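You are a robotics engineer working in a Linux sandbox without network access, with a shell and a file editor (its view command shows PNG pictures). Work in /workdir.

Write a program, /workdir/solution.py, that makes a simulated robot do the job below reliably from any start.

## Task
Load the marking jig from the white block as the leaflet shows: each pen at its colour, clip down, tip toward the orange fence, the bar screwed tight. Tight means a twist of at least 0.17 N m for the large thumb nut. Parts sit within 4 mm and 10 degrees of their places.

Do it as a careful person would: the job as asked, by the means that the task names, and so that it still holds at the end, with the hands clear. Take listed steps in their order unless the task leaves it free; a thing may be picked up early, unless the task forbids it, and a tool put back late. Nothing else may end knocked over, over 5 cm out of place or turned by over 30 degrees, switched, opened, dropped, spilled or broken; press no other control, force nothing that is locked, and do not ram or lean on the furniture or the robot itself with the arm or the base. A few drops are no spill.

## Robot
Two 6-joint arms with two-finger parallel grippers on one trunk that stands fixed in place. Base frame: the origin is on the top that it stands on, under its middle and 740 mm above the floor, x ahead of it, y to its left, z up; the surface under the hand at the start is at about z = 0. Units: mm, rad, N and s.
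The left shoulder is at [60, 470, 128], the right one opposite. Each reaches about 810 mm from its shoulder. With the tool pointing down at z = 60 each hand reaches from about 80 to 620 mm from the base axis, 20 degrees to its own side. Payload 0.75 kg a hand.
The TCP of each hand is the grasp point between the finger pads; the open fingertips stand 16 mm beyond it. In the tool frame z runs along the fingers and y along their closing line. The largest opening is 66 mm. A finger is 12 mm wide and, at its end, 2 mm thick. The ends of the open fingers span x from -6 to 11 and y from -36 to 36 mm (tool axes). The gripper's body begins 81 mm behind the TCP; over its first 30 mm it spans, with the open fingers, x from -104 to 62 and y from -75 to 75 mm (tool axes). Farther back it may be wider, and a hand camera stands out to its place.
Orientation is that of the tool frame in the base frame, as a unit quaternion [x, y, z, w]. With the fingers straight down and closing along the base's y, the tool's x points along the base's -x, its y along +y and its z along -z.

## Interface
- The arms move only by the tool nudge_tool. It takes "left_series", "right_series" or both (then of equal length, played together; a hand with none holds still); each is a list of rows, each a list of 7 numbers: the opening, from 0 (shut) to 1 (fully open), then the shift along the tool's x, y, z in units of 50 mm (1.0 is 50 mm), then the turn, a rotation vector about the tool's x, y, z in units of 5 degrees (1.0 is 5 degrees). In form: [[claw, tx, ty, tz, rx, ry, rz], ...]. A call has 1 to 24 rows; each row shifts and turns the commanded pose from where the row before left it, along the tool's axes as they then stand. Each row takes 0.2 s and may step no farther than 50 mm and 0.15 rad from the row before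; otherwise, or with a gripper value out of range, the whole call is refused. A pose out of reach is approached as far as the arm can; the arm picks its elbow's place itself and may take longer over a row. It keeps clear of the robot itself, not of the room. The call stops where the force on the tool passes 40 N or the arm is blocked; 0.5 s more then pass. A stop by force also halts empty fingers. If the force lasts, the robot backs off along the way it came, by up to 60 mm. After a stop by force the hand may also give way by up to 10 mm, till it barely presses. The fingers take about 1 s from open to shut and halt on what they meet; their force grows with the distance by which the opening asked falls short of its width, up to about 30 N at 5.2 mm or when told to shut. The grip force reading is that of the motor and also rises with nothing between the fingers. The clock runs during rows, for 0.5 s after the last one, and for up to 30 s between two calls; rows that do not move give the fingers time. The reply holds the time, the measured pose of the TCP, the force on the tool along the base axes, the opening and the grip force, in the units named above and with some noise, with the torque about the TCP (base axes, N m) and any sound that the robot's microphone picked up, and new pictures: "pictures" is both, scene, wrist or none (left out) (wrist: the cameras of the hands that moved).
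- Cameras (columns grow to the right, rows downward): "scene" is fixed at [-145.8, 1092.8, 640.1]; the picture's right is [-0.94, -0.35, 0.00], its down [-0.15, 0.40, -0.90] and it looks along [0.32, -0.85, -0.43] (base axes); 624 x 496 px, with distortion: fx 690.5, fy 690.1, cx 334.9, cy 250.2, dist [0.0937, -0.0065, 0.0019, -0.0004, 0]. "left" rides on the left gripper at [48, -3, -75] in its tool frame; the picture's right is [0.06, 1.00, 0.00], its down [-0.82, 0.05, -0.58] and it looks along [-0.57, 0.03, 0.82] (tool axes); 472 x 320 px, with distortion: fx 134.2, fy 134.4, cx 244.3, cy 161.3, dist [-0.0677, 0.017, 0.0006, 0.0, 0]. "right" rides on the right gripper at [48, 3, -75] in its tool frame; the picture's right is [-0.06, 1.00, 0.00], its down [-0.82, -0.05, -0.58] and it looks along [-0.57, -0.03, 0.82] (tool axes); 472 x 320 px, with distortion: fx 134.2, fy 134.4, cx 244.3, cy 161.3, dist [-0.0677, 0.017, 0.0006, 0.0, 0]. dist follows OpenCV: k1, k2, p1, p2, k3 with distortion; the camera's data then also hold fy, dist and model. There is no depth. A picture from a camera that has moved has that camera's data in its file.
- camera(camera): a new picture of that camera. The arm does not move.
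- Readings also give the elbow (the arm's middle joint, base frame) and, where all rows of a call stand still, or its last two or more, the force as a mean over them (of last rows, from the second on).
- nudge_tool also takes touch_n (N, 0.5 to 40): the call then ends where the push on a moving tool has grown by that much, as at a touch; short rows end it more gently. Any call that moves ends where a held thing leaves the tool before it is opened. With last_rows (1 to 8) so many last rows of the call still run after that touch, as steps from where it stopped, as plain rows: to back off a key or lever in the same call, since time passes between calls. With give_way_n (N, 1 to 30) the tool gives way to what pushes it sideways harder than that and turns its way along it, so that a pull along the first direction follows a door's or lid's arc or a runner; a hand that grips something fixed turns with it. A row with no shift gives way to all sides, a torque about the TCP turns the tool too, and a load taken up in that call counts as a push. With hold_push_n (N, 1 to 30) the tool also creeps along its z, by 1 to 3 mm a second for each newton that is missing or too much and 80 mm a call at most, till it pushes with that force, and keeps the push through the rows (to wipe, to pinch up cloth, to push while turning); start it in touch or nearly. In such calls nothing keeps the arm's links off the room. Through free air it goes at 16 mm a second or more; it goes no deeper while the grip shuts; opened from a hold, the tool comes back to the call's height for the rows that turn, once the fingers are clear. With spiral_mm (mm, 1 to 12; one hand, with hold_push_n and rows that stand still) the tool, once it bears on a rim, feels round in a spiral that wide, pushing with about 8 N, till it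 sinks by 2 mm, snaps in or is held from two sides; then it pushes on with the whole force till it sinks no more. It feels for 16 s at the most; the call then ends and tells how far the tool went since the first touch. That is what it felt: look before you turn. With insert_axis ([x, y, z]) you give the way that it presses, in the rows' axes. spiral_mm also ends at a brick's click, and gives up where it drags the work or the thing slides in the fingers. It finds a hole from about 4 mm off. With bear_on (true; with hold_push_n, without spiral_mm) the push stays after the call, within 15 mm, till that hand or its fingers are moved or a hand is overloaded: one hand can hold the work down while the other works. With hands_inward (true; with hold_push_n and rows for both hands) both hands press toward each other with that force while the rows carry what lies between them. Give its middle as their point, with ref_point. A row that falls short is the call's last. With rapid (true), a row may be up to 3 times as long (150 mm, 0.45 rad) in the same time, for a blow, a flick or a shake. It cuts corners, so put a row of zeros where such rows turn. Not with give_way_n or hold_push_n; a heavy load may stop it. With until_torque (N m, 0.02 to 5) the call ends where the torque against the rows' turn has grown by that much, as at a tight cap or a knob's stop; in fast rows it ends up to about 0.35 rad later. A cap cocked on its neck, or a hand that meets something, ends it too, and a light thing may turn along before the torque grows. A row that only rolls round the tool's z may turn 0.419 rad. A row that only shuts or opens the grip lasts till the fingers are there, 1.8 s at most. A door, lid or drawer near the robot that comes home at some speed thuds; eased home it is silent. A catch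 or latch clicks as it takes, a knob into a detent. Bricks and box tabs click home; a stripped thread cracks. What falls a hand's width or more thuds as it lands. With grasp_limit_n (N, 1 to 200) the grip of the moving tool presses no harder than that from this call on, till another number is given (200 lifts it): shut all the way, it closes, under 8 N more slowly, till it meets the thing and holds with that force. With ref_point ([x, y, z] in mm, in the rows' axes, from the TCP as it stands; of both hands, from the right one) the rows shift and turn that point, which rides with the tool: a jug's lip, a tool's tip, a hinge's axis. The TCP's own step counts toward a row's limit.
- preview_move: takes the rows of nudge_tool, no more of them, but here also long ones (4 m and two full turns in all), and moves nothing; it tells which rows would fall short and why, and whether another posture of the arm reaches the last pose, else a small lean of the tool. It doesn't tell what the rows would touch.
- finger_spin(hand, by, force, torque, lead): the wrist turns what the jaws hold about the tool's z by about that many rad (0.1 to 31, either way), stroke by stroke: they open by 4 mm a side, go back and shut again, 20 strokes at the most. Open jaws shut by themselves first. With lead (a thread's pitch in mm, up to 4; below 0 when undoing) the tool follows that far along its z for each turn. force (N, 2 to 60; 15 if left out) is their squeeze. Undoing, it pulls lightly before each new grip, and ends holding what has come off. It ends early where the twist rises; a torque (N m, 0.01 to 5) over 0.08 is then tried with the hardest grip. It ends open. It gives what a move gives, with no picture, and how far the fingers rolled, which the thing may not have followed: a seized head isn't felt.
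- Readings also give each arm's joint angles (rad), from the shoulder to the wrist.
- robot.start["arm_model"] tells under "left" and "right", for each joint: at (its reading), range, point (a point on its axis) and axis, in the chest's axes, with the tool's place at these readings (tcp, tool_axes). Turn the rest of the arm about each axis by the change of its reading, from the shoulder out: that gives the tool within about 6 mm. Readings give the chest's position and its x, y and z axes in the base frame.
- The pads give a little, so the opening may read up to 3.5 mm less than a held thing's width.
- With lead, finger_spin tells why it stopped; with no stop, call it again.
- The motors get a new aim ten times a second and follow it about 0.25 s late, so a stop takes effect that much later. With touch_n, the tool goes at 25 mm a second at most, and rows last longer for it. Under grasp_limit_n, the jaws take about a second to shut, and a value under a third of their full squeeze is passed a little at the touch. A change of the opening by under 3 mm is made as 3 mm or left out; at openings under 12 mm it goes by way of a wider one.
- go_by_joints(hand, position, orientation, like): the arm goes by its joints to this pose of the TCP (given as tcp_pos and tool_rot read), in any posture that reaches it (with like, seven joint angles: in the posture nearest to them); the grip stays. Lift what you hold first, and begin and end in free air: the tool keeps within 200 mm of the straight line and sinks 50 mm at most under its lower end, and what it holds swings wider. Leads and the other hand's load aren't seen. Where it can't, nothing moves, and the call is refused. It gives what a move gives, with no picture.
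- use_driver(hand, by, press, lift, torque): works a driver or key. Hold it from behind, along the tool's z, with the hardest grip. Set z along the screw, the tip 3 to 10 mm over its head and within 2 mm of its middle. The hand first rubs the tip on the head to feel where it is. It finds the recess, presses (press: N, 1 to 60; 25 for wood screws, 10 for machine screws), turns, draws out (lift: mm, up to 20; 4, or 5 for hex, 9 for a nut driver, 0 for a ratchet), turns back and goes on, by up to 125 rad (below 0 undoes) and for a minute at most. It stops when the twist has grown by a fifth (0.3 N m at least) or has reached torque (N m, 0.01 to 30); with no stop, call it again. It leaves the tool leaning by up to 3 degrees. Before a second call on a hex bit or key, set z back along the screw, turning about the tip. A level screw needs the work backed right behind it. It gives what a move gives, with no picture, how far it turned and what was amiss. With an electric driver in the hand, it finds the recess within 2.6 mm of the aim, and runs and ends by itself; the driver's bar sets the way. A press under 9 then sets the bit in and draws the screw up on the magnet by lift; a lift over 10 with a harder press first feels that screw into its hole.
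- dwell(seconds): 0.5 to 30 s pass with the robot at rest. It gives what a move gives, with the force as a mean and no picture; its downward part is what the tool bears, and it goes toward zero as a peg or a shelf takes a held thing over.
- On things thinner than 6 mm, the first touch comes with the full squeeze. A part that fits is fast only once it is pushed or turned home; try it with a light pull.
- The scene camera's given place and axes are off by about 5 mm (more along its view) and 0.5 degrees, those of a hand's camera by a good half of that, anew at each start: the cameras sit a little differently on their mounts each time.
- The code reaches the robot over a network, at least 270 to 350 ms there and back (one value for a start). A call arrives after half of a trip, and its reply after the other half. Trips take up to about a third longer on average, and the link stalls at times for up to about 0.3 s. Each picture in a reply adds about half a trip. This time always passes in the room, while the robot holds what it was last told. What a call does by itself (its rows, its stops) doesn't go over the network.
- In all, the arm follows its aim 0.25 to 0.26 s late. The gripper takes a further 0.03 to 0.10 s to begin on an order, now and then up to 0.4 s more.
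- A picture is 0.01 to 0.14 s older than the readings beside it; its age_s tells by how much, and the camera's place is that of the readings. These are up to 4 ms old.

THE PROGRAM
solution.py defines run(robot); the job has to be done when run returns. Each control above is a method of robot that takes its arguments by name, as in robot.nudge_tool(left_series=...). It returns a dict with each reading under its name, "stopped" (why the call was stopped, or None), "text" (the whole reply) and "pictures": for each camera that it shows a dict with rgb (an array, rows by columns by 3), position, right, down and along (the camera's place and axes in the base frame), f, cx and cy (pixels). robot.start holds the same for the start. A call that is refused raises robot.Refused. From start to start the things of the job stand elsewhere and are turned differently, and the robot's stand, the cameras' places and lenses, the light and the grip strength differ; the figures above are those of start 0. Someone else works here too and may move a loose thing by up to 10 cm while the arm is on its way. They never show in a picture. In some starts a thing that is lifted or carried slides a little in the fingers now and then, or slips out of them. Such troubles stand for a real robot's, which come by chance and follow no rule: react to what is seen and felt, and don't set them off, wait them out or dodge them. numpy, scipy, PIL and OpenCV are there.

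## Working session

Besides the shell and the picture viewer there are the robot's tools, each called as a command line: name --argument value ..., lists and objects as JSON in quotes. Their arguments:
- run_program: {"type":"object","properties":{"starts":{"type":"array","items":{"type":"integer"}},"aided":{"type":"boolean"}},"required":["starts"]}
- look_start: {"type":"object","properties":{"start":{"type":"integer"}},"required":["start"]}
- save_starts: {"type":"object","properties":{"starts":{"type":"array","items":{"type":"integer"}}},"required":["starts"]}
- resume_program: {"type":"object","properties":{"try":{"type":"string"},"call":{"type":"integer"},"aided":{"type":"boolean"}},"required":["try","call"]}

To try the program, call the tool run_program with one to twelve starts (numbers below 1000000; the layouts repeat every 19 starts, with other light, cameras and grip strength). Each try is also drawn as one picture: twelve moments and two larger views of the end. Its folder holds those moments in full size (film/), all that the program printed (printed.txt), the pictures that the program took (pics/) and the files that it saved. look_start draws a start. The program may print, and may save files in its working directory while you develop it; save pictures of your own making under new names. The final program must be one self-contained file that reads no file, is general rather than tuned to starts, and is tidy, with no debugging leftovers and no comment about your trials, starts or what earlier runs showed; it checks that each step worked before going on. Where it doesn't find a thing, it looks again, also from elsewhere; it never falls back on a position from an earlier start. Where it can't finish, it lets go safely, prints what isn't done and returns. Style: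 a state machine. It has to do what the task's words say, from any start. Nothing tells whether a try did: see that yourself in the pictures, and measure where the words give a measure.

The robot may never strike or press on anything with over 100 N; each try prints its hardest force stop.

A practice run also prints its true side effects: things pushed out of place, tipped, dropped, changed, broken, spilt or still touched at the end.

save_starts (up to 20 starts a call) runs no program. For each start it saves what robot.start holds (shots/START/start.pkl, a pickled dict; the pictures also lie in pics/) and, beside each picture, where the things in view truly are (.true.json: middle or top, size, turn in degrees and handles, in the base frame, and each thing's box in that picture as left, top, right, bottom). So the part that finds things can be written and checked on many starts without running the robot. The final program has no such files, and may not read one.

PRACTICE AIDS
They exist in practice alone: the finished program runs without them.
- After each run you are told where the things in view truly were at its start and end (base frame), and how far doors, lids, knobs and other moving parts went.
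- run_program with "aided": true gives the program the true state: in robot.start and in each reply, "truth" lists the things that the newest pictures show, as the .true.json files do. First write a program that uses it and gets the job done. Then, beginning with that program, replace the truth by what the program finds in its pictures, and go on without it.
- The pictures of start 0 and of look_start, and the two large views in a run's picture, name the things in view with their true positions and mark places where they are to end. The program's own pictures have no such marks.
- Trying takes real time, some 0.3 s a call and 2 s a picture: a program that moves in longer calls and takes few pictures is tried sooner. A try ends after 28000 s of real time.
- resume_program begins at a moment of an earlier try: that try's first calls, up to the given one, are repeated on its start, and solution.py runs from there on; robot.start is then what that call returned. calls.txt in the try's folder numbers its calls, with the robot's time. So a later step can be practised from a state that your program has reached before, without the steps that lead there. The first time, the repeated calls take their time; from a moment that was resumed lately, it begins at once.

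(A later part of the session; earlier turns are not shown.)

```bash
cd /workdir; ls -la . tmp runs; cat geo.py; cat kin.py
```

```text
.:
total 52
drwxr-xr-x  7 agent agent 4096 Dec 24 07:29 .
drwxr-xr-x 22 root  root  4096 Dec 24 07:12 ..
-rw-r--r--  1 agent agent 1365 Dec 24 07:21 geo.py
-rw-r--r--  1 agent agent 1809 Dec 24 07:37 kin.py
-rw-r--r--  1 agent agent 2321 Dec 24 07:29 model.py
drwxr-xr-x  2 agent agent 4096 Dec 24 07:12 pics
drwxr-xr-x  5 agent agent 4096 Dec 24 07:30 runs
drwxr-xr-x 21 agent agent 4096 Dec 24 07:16 shots
-rw-r--r--  1 agent agent 3529 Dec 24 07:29 solution.py
drwxr-xr-x  3 agent agent 4096 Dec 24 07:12 start0
drwxr-xr-x  2 agent agent 4096 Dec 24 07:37 tmp
-rw-r--r--  1 agent agent 6737 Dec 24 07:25 vis.py

runs:
total 20
drwxr-xr-x 5 agent agent 4096 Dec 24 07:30 .
drwxr-xr-x 7 agent agent 4096 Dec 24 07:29 ..
drwxr-xr-x 3 agent agent 4096 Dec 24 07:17 002_start1
drwxr-xr-x 4 agent agent 4096 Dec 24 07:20 003_start6
drwxr-xr-x 4 agent agent 4096 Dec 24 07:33 004_start3

tmp:
total 12528
drwxr-xr-x 2 agent agent    4096 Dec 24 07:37 .
drwxr-xr-x 7 agent agent    4096 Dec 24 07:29 ..
-rw-r--r-- 1 agent agent 2006281 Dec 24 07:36 a.png
-rw-r--r-- 1 agent agent 1234231 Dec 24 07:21 b.png
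-rw-r--r-- 1 agent agent    1827 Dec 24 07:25 ba.py
-rw-r--r-- 1 agent agent    1457 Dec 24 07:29 c1.py
-rw-r--r-- 1 agent agent     195 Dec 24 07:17 crop.py
-rw-r--r-- 1 agent agent     626 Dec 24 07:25 f1.py
-rw-r--r-- 1 agent agent    1169 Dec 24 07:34 fi.py
-rw-r--r-- 1 agent agent    3227 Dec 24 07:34 fi2.py
-rw-r--r-- 1 agent agent    3270 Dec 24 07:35 fi3.py
-rw-r--r-- 1 agent agent     929 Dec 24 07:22 g1.py
-rw-r--r-- 1 agent agent    1552 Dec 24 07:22 k1.py
-rw-r--r-- 1 agent agent    1178 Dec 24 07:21 m1.py
-rw-r--r-- 1 agent agent     629 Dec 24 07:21 mont.py
-rw-r--r-- 1 agent agent    1320 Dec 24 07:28 par.pkl
-rw-r--r-- 1 agent agent    1076 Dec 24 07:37 r1.py
-rw-r--r-- 1 agent agent     699 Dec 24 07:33 s1.py
-rw-r--r-- 1 agent agent    1224 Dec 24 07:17 sheet.py
-rw-r--r-- 1 agent agent 2990819 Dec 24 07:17 sheet0.png
-rw-r--r-- 1 agent agent 2990389 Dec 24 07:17 sheet12.png
-rw-r--r-- 1 agent agent  527908 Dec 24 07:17 sheet18.png
-rw-r--r-- 1 agent agent 2997076 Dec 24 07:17 sheet6.png
import numpy as np, cv2, json, pickle
from scipy.spatial.transform import Rotation as Rot
class Cam:
    def __init__(s,d,rgb=None):
        s.p=np.array(d['position'],float)
        R=np.array([d['right'],d['down'],d['along']],float).T
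        u,_,v=np.linalg.svd(R);s.R=u@v
        s.f=np.array([d['f'],d['fy']]);s.c=np.array([d['cx'],d['cy']]);s.k=np.array(d['dist'],float)
        s.rgb=d.get('rgb') if rgb is None else rgb
    def distort(s,x):
        k1,k2,p1,p2,k3=s.k
        r2=(x**2).sum(-1);a,b=x[...,0],x[...,1]
        g=1+r2*(k1+r2*(k2+r2*k3))
        return np.stack([a*g+2*p1*a*b+p2*(r2+2*a*a),b*g+p1*(r2+2*b*b)+2*p2*a*b],-1)
    def project(s,P):
        q=(np.asarray(P,float)-s.p)@s.R
        return s.distort(q[...,:2]/np.maximum(q[...,2:],1e-3))*s.f+s.c
    def ray(s,px):
        t=(np.asarray(px,float)-s.c)/s.f;x=t.copy()
        for _ in range(40): x=x+0.7*(t-s.distort(x))
        d=np.concatenate([x,np.ones(x.shape[:-1]+(1,))],-1)@s.R.T
        return d/np.linalg.norm(d,axis=-1,keepdims=True)
    def at(s,px,z):
        d=s.ray(px);return s.p+d*((z-s.p[2])/d[...,2:])
def load(path):
    return Cam(json.load(open(path+'.json')),cv2.imread(path+'.png')[...,::-1].copy())
def tri(obs):
    A=np.zeros((3,3));b=np.zeros(3)
    for c,px in obs:
        d=c.ray(px);M=np.eye(3)-np.outer(d,d);A+=M;b+=M@c.p
    return np.linalg.solve(A,b)
import numpy as np
from scipy.spatial.transform import Rotation as Rot
PTS=np.array([[0,0,0],[0,0,0],[59.55,0,300],[59.55,0,500],[59.55,0,600],[59.55,0,705]],float)
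TCP=np.array([59.5,0,799.8])
def fk(h,q,full=False):
    s=-1 if h=='left' else 1
    AX=np.array([[0,0,s],[0,1,0],[0,1,0],[0,0,s],[0,1,0],[0,0,s]],float)
    R=np.eye(3);t=np.array([60,-470*s,128.]);A=[];P=[]
    for a,p,x in zip(AX,PTS,q):
        A.append(R@a);P.append(R@p+t)
        Ri=Rot.from_rotvec(a*x).as_matrix();t=t+R@(p-Ri@p);R=R@Ri
    p=R@TCP+t
    if full:
        A=np.array(A);P=np.array(P)
        return p,R,np.vstack([np.cross(A,p-P).T,A.T]),P,A
    return p,R
def ik(h,p,R,q):
    q=np.array(q,float)
    for _ in range(30):
        a,b,J,_,_=fk(h,q,True);e=np.r_[p-a,Rot.from_matrix(R@b.T).as_rotvec()]
        W=np.array([1,1,1,200,200,200.]);Jw=J*W[:,None]
        q+=np.linalg.solve(Jw.T@Jw+4*np.eye(6),Jw.T@(e*W))
    return q
JI=[0,1,3,4,5,6]
MASS=np.array([0,0.8,0.35,0.3,0.1,0.6])
def grav(h,q):
    p,R,J,P,A=fk(h,q,True)
    C=np.array([P[0],(P[1]+P[2])/2,(P[2]+P[3])/2,P[3],P[4],p+R@[-10,0,-110]])
    return np.array([A[i]@np.cross(C[i:]-P[i],np.outer(MASS[i:],[0,0,-9.81])).sum(0)/1000 for i in range(6)])
LO=np.array([-3.05,-1.815,0.035,-3.05,-1.83,-3.05]);HI=np.array([3.05,1.22,3.106,3.05,2.199,3.05])
def aik(h,p,R):
    s=-1 if h=='left' else 1
    w=p-199.8*R[:,2]-[60,-470*s,128];r=np.hypot(w[0],w[1]);d=np.linalg.norm(w)
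    L1=np.hypot(59.55,300);off=np.arctan2(59.55,300)
    if d>L1+300: return None
    e=np.arccos((d*d-L1*L1-300*300)/(600*L1))
    q1=s*np.arctan2(w[1],w[0]);q2=np.arctan2(r,w[2])-np.arctan2(300*np.sin(e),L1+300*np.cos(e))-off;q3=e+off
    M=Rot.from_euler('ZY',[s*q1,q2+q3]).as_matrix().T@R
    a,b,c=Rot.from_matrix(M).as_euler('ZYZ')
    return np.array([q1,q2,q3,s*a,b,s*c])
```

```bash
cd /workdir; cat vis.py; cat model.py; cat solution.py | tail -120
```

```text
from geo import *
from scipy.ndimage import map_coordinates, gaussian_filter1d
import copy
COL=dict(table=(205,198,203),plate=(112,108,120),white=(250,243,238),orange=(225,120,45),blue=(50,80,180),red=(205,45,55),green=(45,140,70),black=(50,47,50),grey=(200,195,205),steel=(150,145,152),brass=(190,135,50),bar=(70,66,70))
class Body:
    """convex prism: polygon `base` (n,3) swept by `sweep`"""
    def __init__(s,base,sweep,colour,flat=False,edges=True):
        a=np.array(base,float);b=a+sweep;n=len(a);s.colour=np.array(COL[colour],float);s.name=colour
        nx=np.roll(a,-1,0);mid=(a.mean(0)+b.mean(0))/2
        N=np.vstack([np.cross(nx-a,sweep),[sweep,sweep]]).astype(float);N/=np.linalg.norm(N,axis=1)[:,None]
        Q=np.vstack([a,a[:1],b[:1]]);N*=np.sign(((Q-mid)*N).sum(1))[:,None]
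        s.N=N;s.D=(N*Q).sum(1)
        top=np.stack([b,nx+sweep],1)
        s.E=top if flat else np.concatenate([top,np.stack([a,nx],1),np.stack([a,b],1)])
        if not edges: s.E=s.E[:0]
def box(x0,x1,y0,y1,z0,z1,c,**k): return Body([(x0,y0,z0),(x1,y0,z0),(x1,y1,z0),(x0,y1,z0)],np.array([0,0,z1-z0]),c,**k)
def cyl(x,y,r,z0,z1,c,n=14,**k):
    t=np.arange(n)*2*np.pi/n;r=r*2/(1+np.cos(np.pi/n))
    return Body(np.stack([x+r*np.cos(t),y+r*np.sin(t),z0+0*t],1),np.array([0,0,z1-z0]),c,**k)
class Scene:
    def __init__(s,bodies):
        s.b=bodies;s.N=np.vstack([b.N for b in bodies]).astype(np.float32);s.D=np.concatenate([b.D for b in bodies]).astype(np.float32)
        s.first=np.cumsum([0]+[len(b.N) for b in bodies])[:-1]
        s.owner=np.concatenate([[i]*len(b.N) for i,b in enumerate(bodies)])
        s.E=np.concatenate([b.E for b in bodies]);s.Eo=np.concatenate([[i]*len(b.E) for i,b in enumerate(bodies)]).astype(int)
        shade=np.interp(s.N[:,2],[-1,0,0.7,1],[0.4,0.6,0.88,1])
        s.colour=np.array([b.colour for b in bodies])[s.owner]*shade[:,None]
    def cast(s,o,d):
        den=d.astype(np.float32)@s.N.T;den[np.abs(den)<1e-7]=1e-7
        t=(s.D-s.N@o.astype(np.float32))/den
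        tin=np.where(den<0,t,-1e9);t0=np.maximum.reduceat(tin,s.first,1);t1=np.minimum.reduceat(np.where(den>0,t,1e9),s.first,1)
        t0=np.where((t0<=t1)&(t0>0),t0,1e9);b=t0.argmin(1);dist=t0.min(1)
        face=np.where(s.owner[None]==b[:,None],tin,-2e9).argmax(1)
        return dist,b,face
    def samples(s,cam,mask,gap=4.0,contrast=28):
        A,B=s.E[:,0],s.E[:,1]
        rng=np.maximum(np.linalg.norm((A+B)/2-cam.p,axis=1),30)
        n=np.clip((np.linalg.norm(B-A,axis=1)*cam.f[0]/rng/gap+0.7).astype(int),0,80)
        e=np.repeat(np.arange(len(n)),n);t=(np.arange(n.sum())-np.repeat(np.cumsum(n)-n,n)+0.5)/n[e]
        P=A[e]+t[:,None]*(B-A)[e];q=(P-cam.p)@cam.R
        px=cam.project(P);H,W=mask.shape
        ok=(q[:,2]>0.35*np.linalg.norm(q,axis=1))&(px[:,0]>3)&(px[:,0]<W-4)&(px[:,1]>3)&(px[:,1]<H-4)
        e,t,P,px=e[ok],t[ok],P[ok],px[ok]
        ok=mask[px[:,1].round().astype(int),px[:,0].round().astype(int)]>0
        e,t,P,px=e[ok],t[ok],P[ok],px[ok]
        T=(B-A)[e];T/=np.linalg.norm(T,axis=1)[:,None]
        tg=cam.project(P+0.1*T)-px;tg/=np.linalg.norm(tg,axis=1)[:,None]+1e-9
        nr=np.stack([-tg[:,1],tg[:,0]],1);r=np.linalg.norm(P-cam.p,axis=1)
        hit=[s.cast(cam.p,cam.ray(px+k*nr)) for k in (-1.3,-0.15,0.15,1.3)]
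        own=np.zeros(len(P),bool);clear=np.ones(len(P),bool)
        for d,b,f in hit[1:3]:
            own|=(b==s.Eo[e])&(np.abs(d-r)<3);clear&=d>r-3
        c=[s.colour[f] for d,b,f in hit];diff=c[2]-c[1]
        size=np.linalg.norm(diff,axis=1)/1.73
        ok=own&clear&(size>contrast)&(np.abs(c[0]-c[1]).max(1)<0.4*size)&(np.abs(c[3]-c[2]).max(1)<0.4*size)&(hit[0][0]<1e8)&(hit[3][0]<1e8)
        return dict(e=e[ok],t=t[ok],P=P[ok],px=px[ok],n=nr[ok],diff=diff[ok])
def moved(cam,d):
    c=copy.copy(cam);c.p=cam.p+d[:3];c.R=Rot.from_rotvec(d[3:]).as_matrix()@cam.R;return c
def jac(cam,S):
    h=np.array([.05]*3+[3e-4]*3)
    return np.stack([((moved(cam,np.eye(6)[i]*h[i]).project(S['P'])-S['px'])*S['n']).sum(1)/h[i] for i in range(6)],1)
STEP=0.5
def profiles(cam,S,L,mask=None):
    u=np.arange(-L,L+1e-6,STEP);tg=np.stack([S['n'][:,1],-S['n'][:,0]],1)
    im=cam.rgb.astype(np.float32);acc=0
    for k in (-1,0,1):
        q=(S['px'][:,None]+u[None,:,None]*S['n'][:,None]+k*tg[:,None]).astype(np.float32)
        acc=acc+cv2.remap(im,q[...,0],q[...,1],cv2.INTER_CUBIC,borderMode=cv2.BORDER_REPLICATE)/3
    g=gaussian_filter1d(acc,0.6/STEP,axis=1,order=1,mode='nearest')/STEP
    w=S['diff']/np.linalg.norm(S['diff'],axis=1)[:,None]
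    r=(g*w[:,None]).sum(2)/1.73
    if mask is not None:
        q=(S['px'][:,None]+u[None,:,None]*S['n'][:,None]).astype(np.float32)
        r=r*cv2.remap(mask.astype(np.float32),q[...,0],q[...,1],cv2.INTER_NEAREST)
    return u,r
def peaks(u,r,near,sig):
    mid=r[:,1:-1];pk=(mid>=r[:,:-2])&(mid>r[:,2:])&(mid>3.5)
    sc=np.where(pk,np.sqrt(np.maximum(mid,0))*np.exp(-0.5*((u[1:-1]-near[:,None])/sig)**2),0)
    k=sc.argmax(1)+1;i=np.arange(len(r));a,b,c=r[i,k-1],r[i,k],r[i,k+1]
    off=u[k]+STEP*0.5*(a-c)/np.minimum(a-2*b+c,-1e-6)
    return off,np.where(sc.max(1)>0,np.clip(b/15,0,1),0)
def search(J,u,r,sd,rng,n=3000):
    r=np.clip(r/12,0,1);mean=np.zeros(6);C=np.diag(sd**2);i=np.arange(len(J))
    for blur in (3,2,1.3,0.8):
        rb=gaussian_filter1d(r,blur/STEP,axis=1,mode='constant');rb=rb-gaussian_filter1d(r,3*blur/STEP,axis=1,mode='constant')*0.7
        d=rng.multivariate_normal(mean,C,n);d[0]=mean
        k=np.clip(((d@J.T-u[0])/STEP).round().astype(int),0,len(u)-1)
        sc=rb[i[None],k].mean(1);best=d[np.argsort(-sc)[:25]]
        mean=best[0];C=np.cov(best.T)+1e-3*np.diag(sd**2)
    return mean
def locate(scene,cam,mask,sd,wide=True):
    sd=np.array([sd[0]]*3+[np.radians(sd[1])]*3);c=cam;tot=np.zeros(6);rng=np.random.default_rng(0)
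    if wide:
        S=scene.samples(c,mask,7);J=jac(c,S)
        u,r=profiles(c,S,30,mask);d=search(J,u,r,sd,rng);c=moved(c,d);tot+=d
    for sig in (3,1.5,1.0):
        S=scene.samples(c,mask);J=jac(c,S);u,r=profiles(c,S,7,mask);d=np.zeros(6)
        for it in range(5):
            off,w=peaks(u,r,J@d,sig);res=off-J@d;w=w/(1+(res/(0.35*sig))**2)
            H=(J*w[:,None]).T@J/0.5**2+np.diag(1/sd**2)
            d=d+np.linalg.solve(H,(J*w[:,None]).T@res/0.5**2-(tot+d)/sd**2)
        c=moved(c,d);tot+=d
    return c,dict(S=S,res=res,w=w,good=((np.abs(res)<0.7)&(w>0)).mean(),n=len(res),cov=np.linalg.inv(H),d=tot)
def draw(cam,info,k=3):
    im=cv2.resize(cam.rgb,None,fx=k,fy=k,interpolation=cv2.INTER_CUBIC)
    for p,r,w in zip(cam.project(info['S']['P']),info['res'],info['w']):
        cv2.circle(im,tuple((((p+.5)*k-.5)*16).round().astype(int)),16,(0,255,0) if abs(r)<.7 and w>0 else (255,0,255),-1,cv2.LINE_AA,4)
    return im[...,::-1]
from vis import *
PAR=dict(px0=209.7,px1=396.7,pw=159.5,pz=11.8,wx0=233.3,wx1=239.1,ww=130.5,wz=29.2,fx0=384.3,fx1=392.2,fw=130.5,fz=34,
 ax0=269.2,ax1=283.2,bx0=341,bx1=353.1,slot=2.0,sh=22.1,th=29.1,tw=4.1,endw=130.9,pitch=26,
 sx0=211,sx1=229.5,sw=130.3,qx0=213.5,qx1=227,qw=9.8,stx=347.1,sty=147,str=6.8,stz=34,scx0=225.2,scx1=382.1,scy=148,scr=4.9,scz=14,
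 kx0=235.1,kx1=455.2,ky0=209.8,ky1=300.1,kz=47.6,pr=5.7,ptop=134.7)
ORDER=['blue']*3+['red']*2+['green']*2+['black','grey','grey']
def bodies(p,pens=True):
    g=type('G',(),p);B=[box(-300,900,-900,560,-5,0,'table',edges=False)]
    B+=[box(g.px0,g.px1,-g.pw,g.pw,0,g.pz,'plate'),box(g.wx0,g.wx1,-g.ww,g.ww,g.pz,g.wz,'white'),box(g.fx0,g.fx1,-g.fw,g.fw,g.pz,g.fz,'orange')]
    for x0,x1 in ((g.ax0,g.ax1),(g.bx0,g.bx1)):
        for i in range(11):
            y=(5-i)*g.pitch;h=g.pitch/2-g.slot
            lo=[(y-h,g.pz),(y-h,g.sh),(y-g.tw,g.th)];hi=[(y+g.tw,g.th),(y+h,g.sh),(y+h,g.pz)]
            if i==0: hi=[(g.endw,g.th),(g.endw,g.pz)]
            if i==10: lo=[(-g.endw,g.pz),(-g.endw,g.th)]
            B.append(Body([(x0,a,b) for a,b in lo+hi],np.array([x1-x0,0,0]),'white'))
    B.append(box(g.sx0,g.sx1,-g.sw,g.sw,g.pz,g.pz+.2,'white',flat=True))
    for i,c in enumerate(ORDER):
        y=(4.5-i)*g.pitch;B.append(box(g.qx0,g.qx1,y-g.qw,y+g.qw,g.pz,g.pz+.3,c,flat=True))
    for s in (-1,1):
        B.append(cyl(g.stx,s*g.sty,g.str,g.pz,g.stz,'steel'))
        B.append(cyl(g.stx,s*g.sty,3,g.stz,58,'steel',n=8,edges=False))
        for x in (g.scx0,g.scx1): B.append(cyl(x,s*g.scy,g.scr,g.pz,g.scz,'black',n=10))
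    B.append(box(g.kx0,g.kx1,g.ky0,g.ky1,0,g.kz,'white'))
    if pens:
        for r,row in enumerate((['red','blue','black','blue','green'],['blue','green','grey','red','grey'])):
            for i,c in enumerate(row):
                B.append(cyl(261+42*i,231+48*r,g.pr,g.kz,g.ptop,c,n=12))
                B.append(cyl(261+42*i,231+48*r,4.,g.ptop,146,'steel',n=6,edges=False))
    return B
def darkmask(cam):
    if cam.rgb.shape[0]!=320: return np.ones(cam.rgb.shape[:2],np.uint8)
    m=np.ones((320,472),np.uint8)
    cv2.fillPoly(m,[np.array([(0,143),(110,140),(205,124),(212,140),(165,262),(130,319),(0,319)]),np.array([(471,158),(390,150),(290,128),(284,145),(325,270),(360,319),(471,319)])],0)
    m[300:]=0
    return m
import numpy as np
from scipy.spatial.transform import Rotation as Rot
PTS=np.array([[0,0,0],[0,0,0],[59.55,0,300],[59.55,0,500],[59.55,0,600],[59.55,0,705]],float)
TCP=np.array([59.5,0,799.8])
def fk(h,q,full=False):
    s=-1 if h=='left' else 1
    AX=np.array([[0,0,s],[0,1,0],[0,1,0],[0,0,s],[0,1,0],[0,0,s]],float)
    R=np.eye(3);t=np.array([60,-470*s,128.]);A=[];P=[]
    for a,p,x in zip(AX,PTS,q):
        A.append(R@a);P.append(R@p+t)
        Ri=Rot.from_rotvec(a*x).as_matrix();t=t+R@(p-Ri@p);R=R@Ri
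    p=R@TCP+t
    if full:
        A=np.array(A);P=np.array(P)
        return p,R,np.vstack([np.cross(A,p-P).T,A.T]),P,A
    return p,R
def ik(h,p,R,q):
    q=np.array(q,float)
    for _ in range(30):
        a,b,J,_,_=fk(h,q,True);e=np.r_[p-a,Rot.from_matrix(R@b.T).as_rotvec()]
        W=np.array([1,1,1,200,200,200.]);Jw=J*W[:,None]
        q+=np.linalg.solve(Jw.T@Jw+4*np.eye(6),Jw.T@(e*W))
    return q
JI=[0,1,3,4,5,6]
MASS=np.array([0,0.8,0.35,0.3,0.1,0.6])
def grav(h,q):
    p,R,J,P,A=fk(h,q,True)
    C=np.array([P[0],(P[1]+P[2])/2,(P[2]+P[3])/2,P[3],P[4],p+R@[-10,0,-110]])
    return np.array([A[i]@np.cross(C[i:]-P[i],np.outer(MASS[i:],[0,0,-9.81])).sum(0)/1000 for i in range(6)])
import pickle
DOWN=np.array([[-1.,0,0],[0,1,0],[0,0,-1]])
def ori(yaw=0,pitch=0,spin=0):
    return Rot.from_euler('z',yaw,degrees=True).as_matrix()@Rot.from_euler('y',-pitch,degrees=True).as_matrix()@DOWN@Rot.from_euler('z',spin,degrees=True).as_matrix()
LOG=[]
class Arm:
    def __init__(s,robot,h):
        s.r=robot;s.h=h;s.last=robot.start
        s.q=np.array(robot.start[h+'_joint angles'])[JI];s.g=1.0
    def joints(s,q,pic=None,tag='',still=1,n=None,**k):
        q=np.array(q,float)
        n=n or int(max(1,np.ceil(np.abs(q-s.q).sum()/0.13),np.ceil(np.abs(q-s.q)[:3].sum()*600/45)))
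        rows=[];p,R=fk(s.h,s.q)
        for i in range(1,n+1):
            p2,R2=fk(s.h,s.q+(q-s.q)*i/n)
            rows.append([s.g,*(R.T@(p2-p)/50),*(Rot.from_matrix(R.T@R2).as_rotvec()/np.radians(5))]);p,R=p2,R2
        rows+=[[s.g,0,0,0,0,0,0]]*still
        rows=[[float(x) for x in r] for r in rows]
        while rows:
            kk=dict(k)
            if pic and len(rows)<=24: kk['pictures']=pic
            o=s.r.nudge_tool(**{s.h+'_series':rows[:24]},**kk);rows=rows[24:]
        s.q=q;s.last=o
        LOG.append((s.h,tag,q,o))
        return o
    def move(s,p,R,seed=None,**k):
        return s.joints(ik(s.h,np.array(p,float),R,s.q if seed is None else seed),**k)
def run(robot):
    L=Arm(robot,'left');Rr=Arm(robot,'right')
    Rr.move([250,-300,260],ori(0,-30))
    L.move([230,380,260],ori(0,-35))
    for g in (1,.75,.5,.3,.18,0,.5):
        for A in (L,Rr):
            A.g=g;A.joints(A.q,pic='wrist',tag='open',still=5)
    L.move([300,100,230],ori(0,0))
    for spin in (-60,-120,-180):
        L.move([320,0,160],ori(0,30,-spin))
    L.move([320,0,80],ori(0,30,180),pic='both')
    q0=L.q.copy()
    for k in list(range(1,9))+list(range(7,-16,-1))+list(range(-14,1)):
        L.joints(q0+k*0.004*np.array([1,1,-1,1,1,1]),tag='step')
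    for i in range(3):
        LOG.append(('left','dwell',L.q,robot.dwell(seconds=3)))
    for k in (-12,0,-12,0,-20,-12,-6,-3,0):
        L.joints(q0+k*0.004*np.array([1,1,-1,1,1,1]),tag='jump')
    print(robot.preview_move(left_series=[[0.5,0,0,1,0,0,0],[0.5,0,0,10,0,0,0]]))
    L.move([320,0,50],ori(0,30,180),pic='both')
    L.move([320,-117,60],Rot.from_euler('x',-15,degrees=True).as_matrix()@ori(0,30,180),pic='both')
    pickle.dump(LOG,open('log.pkl','wb'))
```

View /workdir/start0/pics/000_scene.png

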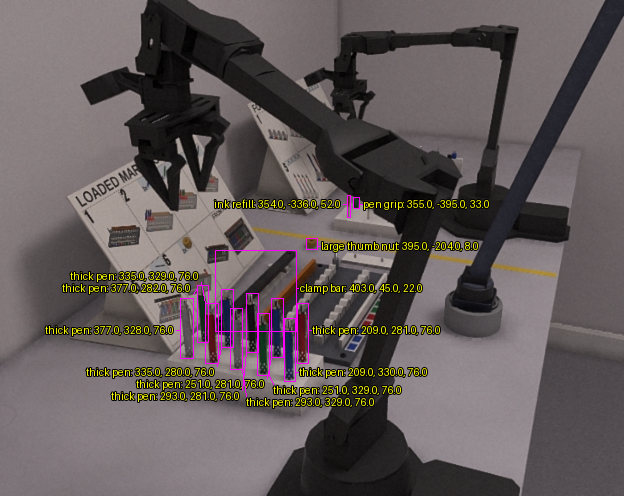

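View /workdir/start0/pics/000_left.png

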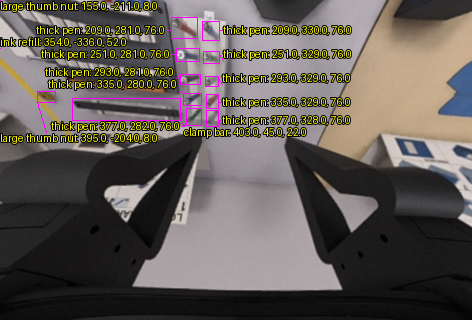

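```bash
cd /workdir; cat tmp/fi3.py; cat tmp/r1.py; cat tmp/c1.py; ls runs/003_start6/pics runs/004_start3/pics; cat shots/0/pics/*scene*.true.json | head -c 3500
```

```text
import sys; sys.path.insert(0,'.')
from model import *
from kin import *
from scipy.optimize import least_squares
np.set_printoptions(precision=2,suppress=True,linewidth=200)
def toolcam(o,h):
    c=Cam(o['pictures'][h]);p=np.array(o[h+'_tcp_pos']);R=Rot.from_quat(o[h+'_tool_rot']).as_matrix()
    c.p=R.T@(c.p-p);c.R=R.T@c.R;return c
sets={}
for st in range(19):
    s=pickle.load(open(f'shots/{st}/start.pkl','rb'))
    for h in('left','right'): sets[st,h]=[(toolcam(s,h),66.)]
for st,run in((3,'004_start3'),(6,'003_start6')):
    for h,tag,q,o in pickle.load(open(f'runs/{run}/log.pkl','rb')):
        if h in o.get('pictures',{}) and o[h+'_gripper_width']>5 and (st==3 or o[h+'_gripper_width']<60): sets[st,h].append((toolcam(o,h),o[h+'_gripper_width']))
M={h:(np.mean([v[0][0].p for k,v in sets.items() if k[1]==h],0),Rot.from_matrix([v[0][0].R for k,v in sets.items() if k[1]==h]).mean().as_matrix()) for h in('left','right')}
for h in M: print(h,M[h][0],Rot.from_matrix(M[h][1]).as_rotvec().round(4).tolist())
for k,v in sets.items():
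    for c,w in v: c.p,c.R=M[k[1]]
V=np.array([[8.8,0.2,16.5],[-1,0,16.2],[20,18,-36],[23,25,-40],[-25.4,6.7,-50],[23,17,-40],[0,0,0]]*2,float)
SEG=[(0,2,14,0.1,0.85),(1,0,3,.2,.8),(4,1,20,.1,.95),(5,3,4,.1,.7)]
def pts(V,w):
    P=[];T=[]
    for a,b,n,t0,t1 in SEG:
        for t in np.linspace(t0,t1,n):
            for s in(1,-1):
                f=np.array([1,s,1]);U=V[:7];P.append((U[a]+t*(U[b]-U[a])+np.array([0,w/2,0]))*f);T.append((U[b]-U[a])*f*s)
    return np.array(P),np.array(T)
def samp(c,V,w):
    P,T=pts(V,w);px=c.project(P);tg=c.project(P+T*1e-3)-px;tg/=np.linalg.norm(tg,axis=1)[:,None]
    return dict(P=P,px=px,n=np.stack([tg[:,1],-tg[:,0]],1),diff=np.ones((len(P),3)))
off={k:np.zeros(6) for k in sets};rng=np.random.default_rng(0);sd=np.array([2.5]*3+[.005]*3)
for k,v in sets.items():
    c,w=v[0];S=samp(c,V,w);u,r=profiles(c,S,30);off[k]=search(jac(c,S),u,r,sd,rng)
for it,sig in enumerate((4,3,3,2,2,1.5,1.5,1,1,1)):
    n=V.size;N=n+6*len(sets);H=np.zeros((N,N));b=np.zeros(N);H[:n,:n]=np.eye(n)/3**2;G=[]
    for i,(k,v) in enumerate(sets.items()):
        ix=np.r_[:n,n+6*i:n+6*i+6];H[ix[n:],ix[n:]]+=1/sd**2;b[ix[n:]]-=off[k]/sd**2
        for c,w in v:
            c=moved(c,off[k]);S=samp(c,V,w);J=jac(c,S);u,r=profiles(c,S,12);o,wt=peaks(u,r,np.zeros(len(r)),sig)
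            wt=wt*(S['px'][:,0]>4)*(S['px'][:,0]<467);G.append(((np.abs(o)<.6)&(wt>0)).mean());wt=wt/(1+(o/(.5*sig))**2)/.5**2
            K=np.stack([-((pts(V+np.eye(n)[j].reshape(V.shape),w)[0]-S['P'])*J[:,:3]).sum(1) for j in range(n)],1)
            A=np.c_[K,J];H[np.ix_(ix,ix)]+=(A*wt[:,None]).T@A;b[ix]+=(A*wt[:,None]).T@o
    d=np.linalg.solve(H,b);V+=d[:n].reshape(V.shape)
    for i,k in enumerate(sets): off[k]=off[k]+d[n+6*i:n+6*i+6]
    print(it,np.mean(G),np.min(G))
print(V);O=np.array(list(off.values()));O[:,3:]*=57.3;print(O[::2].mean(0),O[1::2].mean(0),O.std(0),np.abs(O).max(0));print(off[6,'left'],off[6,'right'],off[3,'left'])
ims=[]
for k,j in(((3,'left'),0),((3,'left'),5),((6,'left'),0),((9,'right'),0)):
    c,w=sets[k][j];c=moved(c,off[k]);S=samp(c,V,w);ims.append(draw(c,dict(S=S,res=np.zeros(200),w=np.ones(200)),2)[200:])
cv2.imwrite('tmp/a.png',np.vstack([np.hstack(ims[:2]),np.hstack(ims[2:])]))
import sys; sys.path.insert(0,'.')
from kin import *
np.set_printoptions(precision=2,suppress=True,linewidth=200)
def grip(G,a,c,beta,roll=0):
    a=np.array(a,float);c=Rot.from_rotvec(a*np.radians(roll)).apply(c);b=np.radians(beta)
    z=a*np.sin(b)+c*np.cos(b);x=a*np.cos(b)-c*np.sin(b);R=np.array([x,np.cross(z,x),z]).T
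    return G-R@[3.5,0,10],R
for off in ((0,0),(-50,0),(0,100),(-50,100)):
    print(off)
    for row,col,psis in ((1,0,(-90,-45,0)),(1,2,(-90,)),(1,4,(-90,)),(0,0,(90,70,45,0)),(0,2,(90,75)),(0,4,(90,75))):
        for psi in psis:
            G=np.array([261+42*col+off[0],231+48*row+off[1],76.]);c=np.array([np.cos(np.radians(psi)),np.sin(np.radians(psi)),0])
            print('  ',row,col,psi,aik('left',*grip(G,(0,0,-1),c,30)),aik('left',*grip(G+[0,0,150*row+60*(1-row)],(0,0,-1),c,30)))
    for slot,roll in ((0,0),(6,0),(7,0),(7,-10),(8,-10),(9,-10),(9,-15)):
        G=np.array([312+off[0],117-26*slot+off[1],28.]);print('   slot',slot,roll,aik('left',*grip(G,(1,0,0),[0,0,-1.],30,roll)),aik('left',*grip(G+[0,0,50],(1,0,0),[0,0,-1.],30,roll)))
import sys,time,glob; sys.path.insert(0,'.')
from model import *
from kin import *
from scipy.optimize import least_squares
np.set_printoptions(precision=2,suppress=True,linewidth=170)
sc=Scene(bodies(PAR));LOG=pickle.load(open('runs/003_start6/log.pkl','rb'))
D={'left':[],'right':[]}
for h,p,R,o in LOG:
    if h not in o['pictures'] or o[h+'_gripper_width']<60: continue
    c=Cam(o['pictures'][h]);c2,info=locate(sc,c,darkmask(c),(8,3))
    q=np.array(o[h+'_joint angles'])[JI];pf,Rf=fk(h,q)
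    pm=np.array(o[h+'_tcp_pos']);Rm=Rot.from_quat(o[h+'_tool_rot']).as_matrix()
    print(h,round(info['good'],2),'fk',pf-pm,'mount',Rm.T@(c.p-pm),'sd',np.sqrt(np.diag(info['cov']))*[1,1,1,57,57,57])
    D[h].append((q,c,c2,ik(h,p,R,q)-q))
for h in D:
  for mode in (0,1):
    def res(x):
        r=[]
        for q,c,c2,dq in D[h]:
            p0,R0=fk(h,q);p1,R1=fk(h,q+x[:6]+mode*x[12:18]*grav(h,q))
            cp=p1+R1@(R0.T@(c.p-p0)+x[6:9]);cR=R1@Rot.from_rotvec(x[9:12]).as_matrix()@R0.T@c.R
            r.append(np.r_[c2.p-cp,np.degrees(Rot.from_matrix(c2.R@cR.T).as_rotvec())*3])
        return np.r_[np.ravel(r),0.3*x/np.r_[[.04]*6,[2]*3,[.005]*3,[.01]*6]]
    x=least_squares(res,np.zeros(18)).x
    print(h,'dq deg',np.degrees(x[:6]),'mount',x[6:9],np.degrees(x[9:12]),'compl deg/Nm',np.degrees(x[12:]))
    if mode: print(np.c_[res(x)[:-18].reshape(-1,6)/[1,1,1,3,3,3],[d[3]*1000 for d in D[h]]])
    else: print(res(x)[:-18].reshape(-1,6).std(0))
runs/003_start6/pics:
000_left.json
000_left.png
000_right.json
000_right.png
000_scene.json
000_scene.png
006_left.json
006_left.png
006_scene.json
006_scene.png
007_left.json
007_left.png
008_left.json
008_left.png
009_left.json
009_left.png
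011_left.json
011_left.png
012_left.json
012_left.png
012_scene.json
012_scene.png
013_left.json
013_left.png
013_scene.json
013_scene.png
015_left.json
015_left.png
017_left.json
017_left.png
017_scene.json
017_scene.png
018_left.json
018_left.png
019_left.json
019_left.png
020_left.json
020_left.png
022_left.json
022_left.png
022_scene.json
022_scene.png
023_left.json
023_left.png
024_left.json
024_left.png
024_scene.json
024_scene.png
025_left.json
025_left.png
025_scene.json
025_scene.png
026_left.json
026_left.png
026_scene.json
026_scene.png
027_left.json
027_left.png
027_scene.json
027_scene.png
031_right.json
031_right.png
031_scene.json
031_scene.png
032_right.json
032_right.png
033_right.json
033_right.png
034_right.json
034_right.png
036_right.json
036_right.png
036_scene.json
036_scene.png
037_right.json
037_right.png
037_scene.json
037_scene.png
038_right.json
038_right.png
038_scene.json
038_scene.png

runs/004_start3/pics:
000_left.json
000_left.png
000_right.json
000_right.png
000_scene.json
000_scene.png
004_left.json
004_left.png
005_right.json
005_right.png
006_left.json
006_left.png
008_right.json
008_right.png
009_left.json
009_left.png
010_right.json
010_right.png
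012_left.json
012_left.png
013_right.json
013_right.png
015_left.json
015_left.png
016_right.json
016_right.png
017_left.json
017_left.png
019_right.json
019_right.png
020_left.json
020_left.png
022_right.json
022_right.png
031_left.json
031_left.png
031_scene.json
031_scene.png
104_left.json
104_left.png
104_scene.json
104_scene.png
105_left.json
105_left.png
105_scene.json
105_scene.png
{"time_s": 0.0, "things": [{"name": "thick pen", "centre": [251.0, 281.0, 76.0], "size": [16.0, 12.0, 140.0], "yaw": 8.0, "tilt": 0, "foot_top_z": [6.0, 146.0], "box": [271, 298, 283, 357]}, {"name": "thick pen", "centre": [209.0, 330.0, 76.0], "size": [16.0, 12.0, 140.0], "yaw": -14.0, "tilt": 0, "foot_top_z": [6.0, 146.0], "box": [284, 318, 295, 381]}, {"name": "thick pen", "centre": [335.0, 280.0, 76.0], "size": [16.0, 12.0, 140.0], "yaw": 20.0, "tilt": 0, "foot_top_z": [6.0, 146.0], "box": [221, 289, 233, 347]}, {"name": "thick pen", "centre": [335.0, 329.0, 76.0], "size": [16.0, 12.0, 140.0], "yaw": 0.0, "tilt": 0, "foot_top_z": [6.0, 146.0], "box": [205, 303, 218, 363]}, {"name": "thick pen", "centre": [209.0, 281.0, 76.0], "size": [16.0, 12.0, 140.0], "yaw": -6.0, "tilt": 0, "foot_top_z": [6.0, 146.0], "box": [297, 303, 308, 363]}, {"name": "thick pen", "centre": [251.0, 329.0, 76.0], "size": [16.0, 12.0, 140.0], "yaw": 12.0, "tilt": 0, "foot_top_z": [6.0, 146.0], "box": [257, 313, 269, 375]}, {"name": "thick pen", "centre": [377.0, 282.0, 76.0], "size": [16.0, 12.0, 140.0], "yaw": -18.0, "tilt": 0, "foot_top_z": [6.0, 146.0], "box": [197, 285, 208, 342]}, {"name": "thick pen", "centre": [293.0, 281.0, 76.0], "size": [16.0, 12.0, 140.0], "yaw": 5.0, "tilt": 0, "foot_top_z": [6.0, 146.0], "box": [246, 293, 258, 352]}, {"name": "thick pen", "centre": [377.0, 328.0, 76.0], "size": [16.0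, 12.0, 140.0], "yaw": 16.0, "tilt": 0, "foot_top_z": [6.0, 146.0], "box": [180, 298, 193, 358]}, {"name": "thick pen", "centre": [293.0, 329.0, 76.0], "size": [16.0, 12.0, 140.0], "yaw": -9.0, "tilt": 0, "foot_top_z": [6.0, 146.0], "box": [230, 308, 242, 369]}, {"name": "clamp bar", "centre": [403.0, 45.0, 22.0], "size": [320.0, 20.0, 12.0], "yaw": -90.0, "tilt": 0, "foot_top_z": [16.0, 28.0], "box": [215, 250, 296, 331]}, {"name": "large thumb nut", "centre": [395.0, -204.0, 8.0], "size": [25.0, 25.0, 15.0], "yaw": 79.0, "tilt": 0, "foot_top_z": [0.0, 15.0], "box": [306, 238, 317, 249]}, {"name": "large thumb nut", "centre": [155.0, -211.0, 8.0], "size": [25.0, 25.0, 15.0], "yaw": 26.0, "tilt": 0, "foot_top_z": [0.0, 15.0]}, {"name": "pen grip", "centre": [355.0, -395.0, 33.0], "size": [13.0, 15.0, 60.0], "yaw": -70.0, "tilt": 0, "foot_top_z": [3.0, 63.0], "box": [353, 197, 359, 208]}, {"name": "ink refill", "centre": [354.0, -336.0, 52.0], "size": [6.0, 6.0, 98.0], "yaw": -90.0, "tilt": 1, "foot_top_z": [3.0, 101.0], "box": [347, 195, 350, 217]}, {"name": "pen grip", "centre": [305.0, -395.0, 33.0], "size": [13.0, 15.0, 60.0], "yaw": -90.0, "tilt": 0, "foot_top_z": [3.0, 63.0]}]}
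```

```bash
cd /workdir; cat tmp/mont.py; python3 tmp/mont.py tmp/a.png 2 2 runs/003_start6/pics/007_left.png runs/003_start6/pics/009_left.png runs/003_start6/pics/012_left.png runs/003_start6/pics/019_left.png runs/004_start3/pics/104_left.png runs/004_start3/pics/105_left.png; cat runs/004_start3/printed.txt | head -30; cat runs/004_start3/calls.txt | tail -12 | cut -c1-300
```

```text
import sys, cv2, numpy as np
# mont.py out scale cols files...
out,k,cols=sys.argv[1],float(sys.argv[2]),int(sys.argv[3])
ims=[]
for f in sys.argv[4:]:
    im=cv2.imread(f)
    im=cv2.resize(im,None,fx=k,fy=k,interpolation=cv2.INTER_CUBIC if k>=1 else cv2.INTER_AREA)
    cv2.putText(im,f.split('/')[-1][:-4],(4,im.shape[0]-6),0,0.5,(0,255,255),1)
    ims.append(im)
H=max(i.shape[0] for i in ims);W=max(i.shape[1] for i in ims)
ims=[np.pad(i,((0,H-i.shape[0]),(0,W-i.shape[1]),(0,0))) for i in ims]
while len(ims)%cols: ims.append(ims[0]*0)
cv2.imwrite(out,np.vstack([np.hstack(ims[i:i+cols]) for i in range(0,len(ims),cols)]))
{'stopped': None, 'text': 'left hand would fall short: row 2 (row 2: joint 2 at its end (1 is at the shoulder); short by 277.0 mm and 0.0 rad; no clear posture reaches the last pose from here)', 'left hand would fall short': 'row 2 (row 2: joint 2 at its end (1 is at the shoulder); short by 277.0 mm and 0.0 rad; no clear posture reaches the last pose from here)', 'pictures': {}}
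72 133.9 s nudge_tool
73 135.6 s nudge_tool
74 137.2 s nudge_tool
75 138.9 s nudge_tool
76 140.9 s nudge_tool
77 142.4 s nudge_tool
78 143.9 s nudge_tool
79 145.1 s nudge_tool
80 146.4 s nudge_tool
81 146.8 s preview_move
82 148.3 s nudge_tool
83 152.2 s nudge_tool
```

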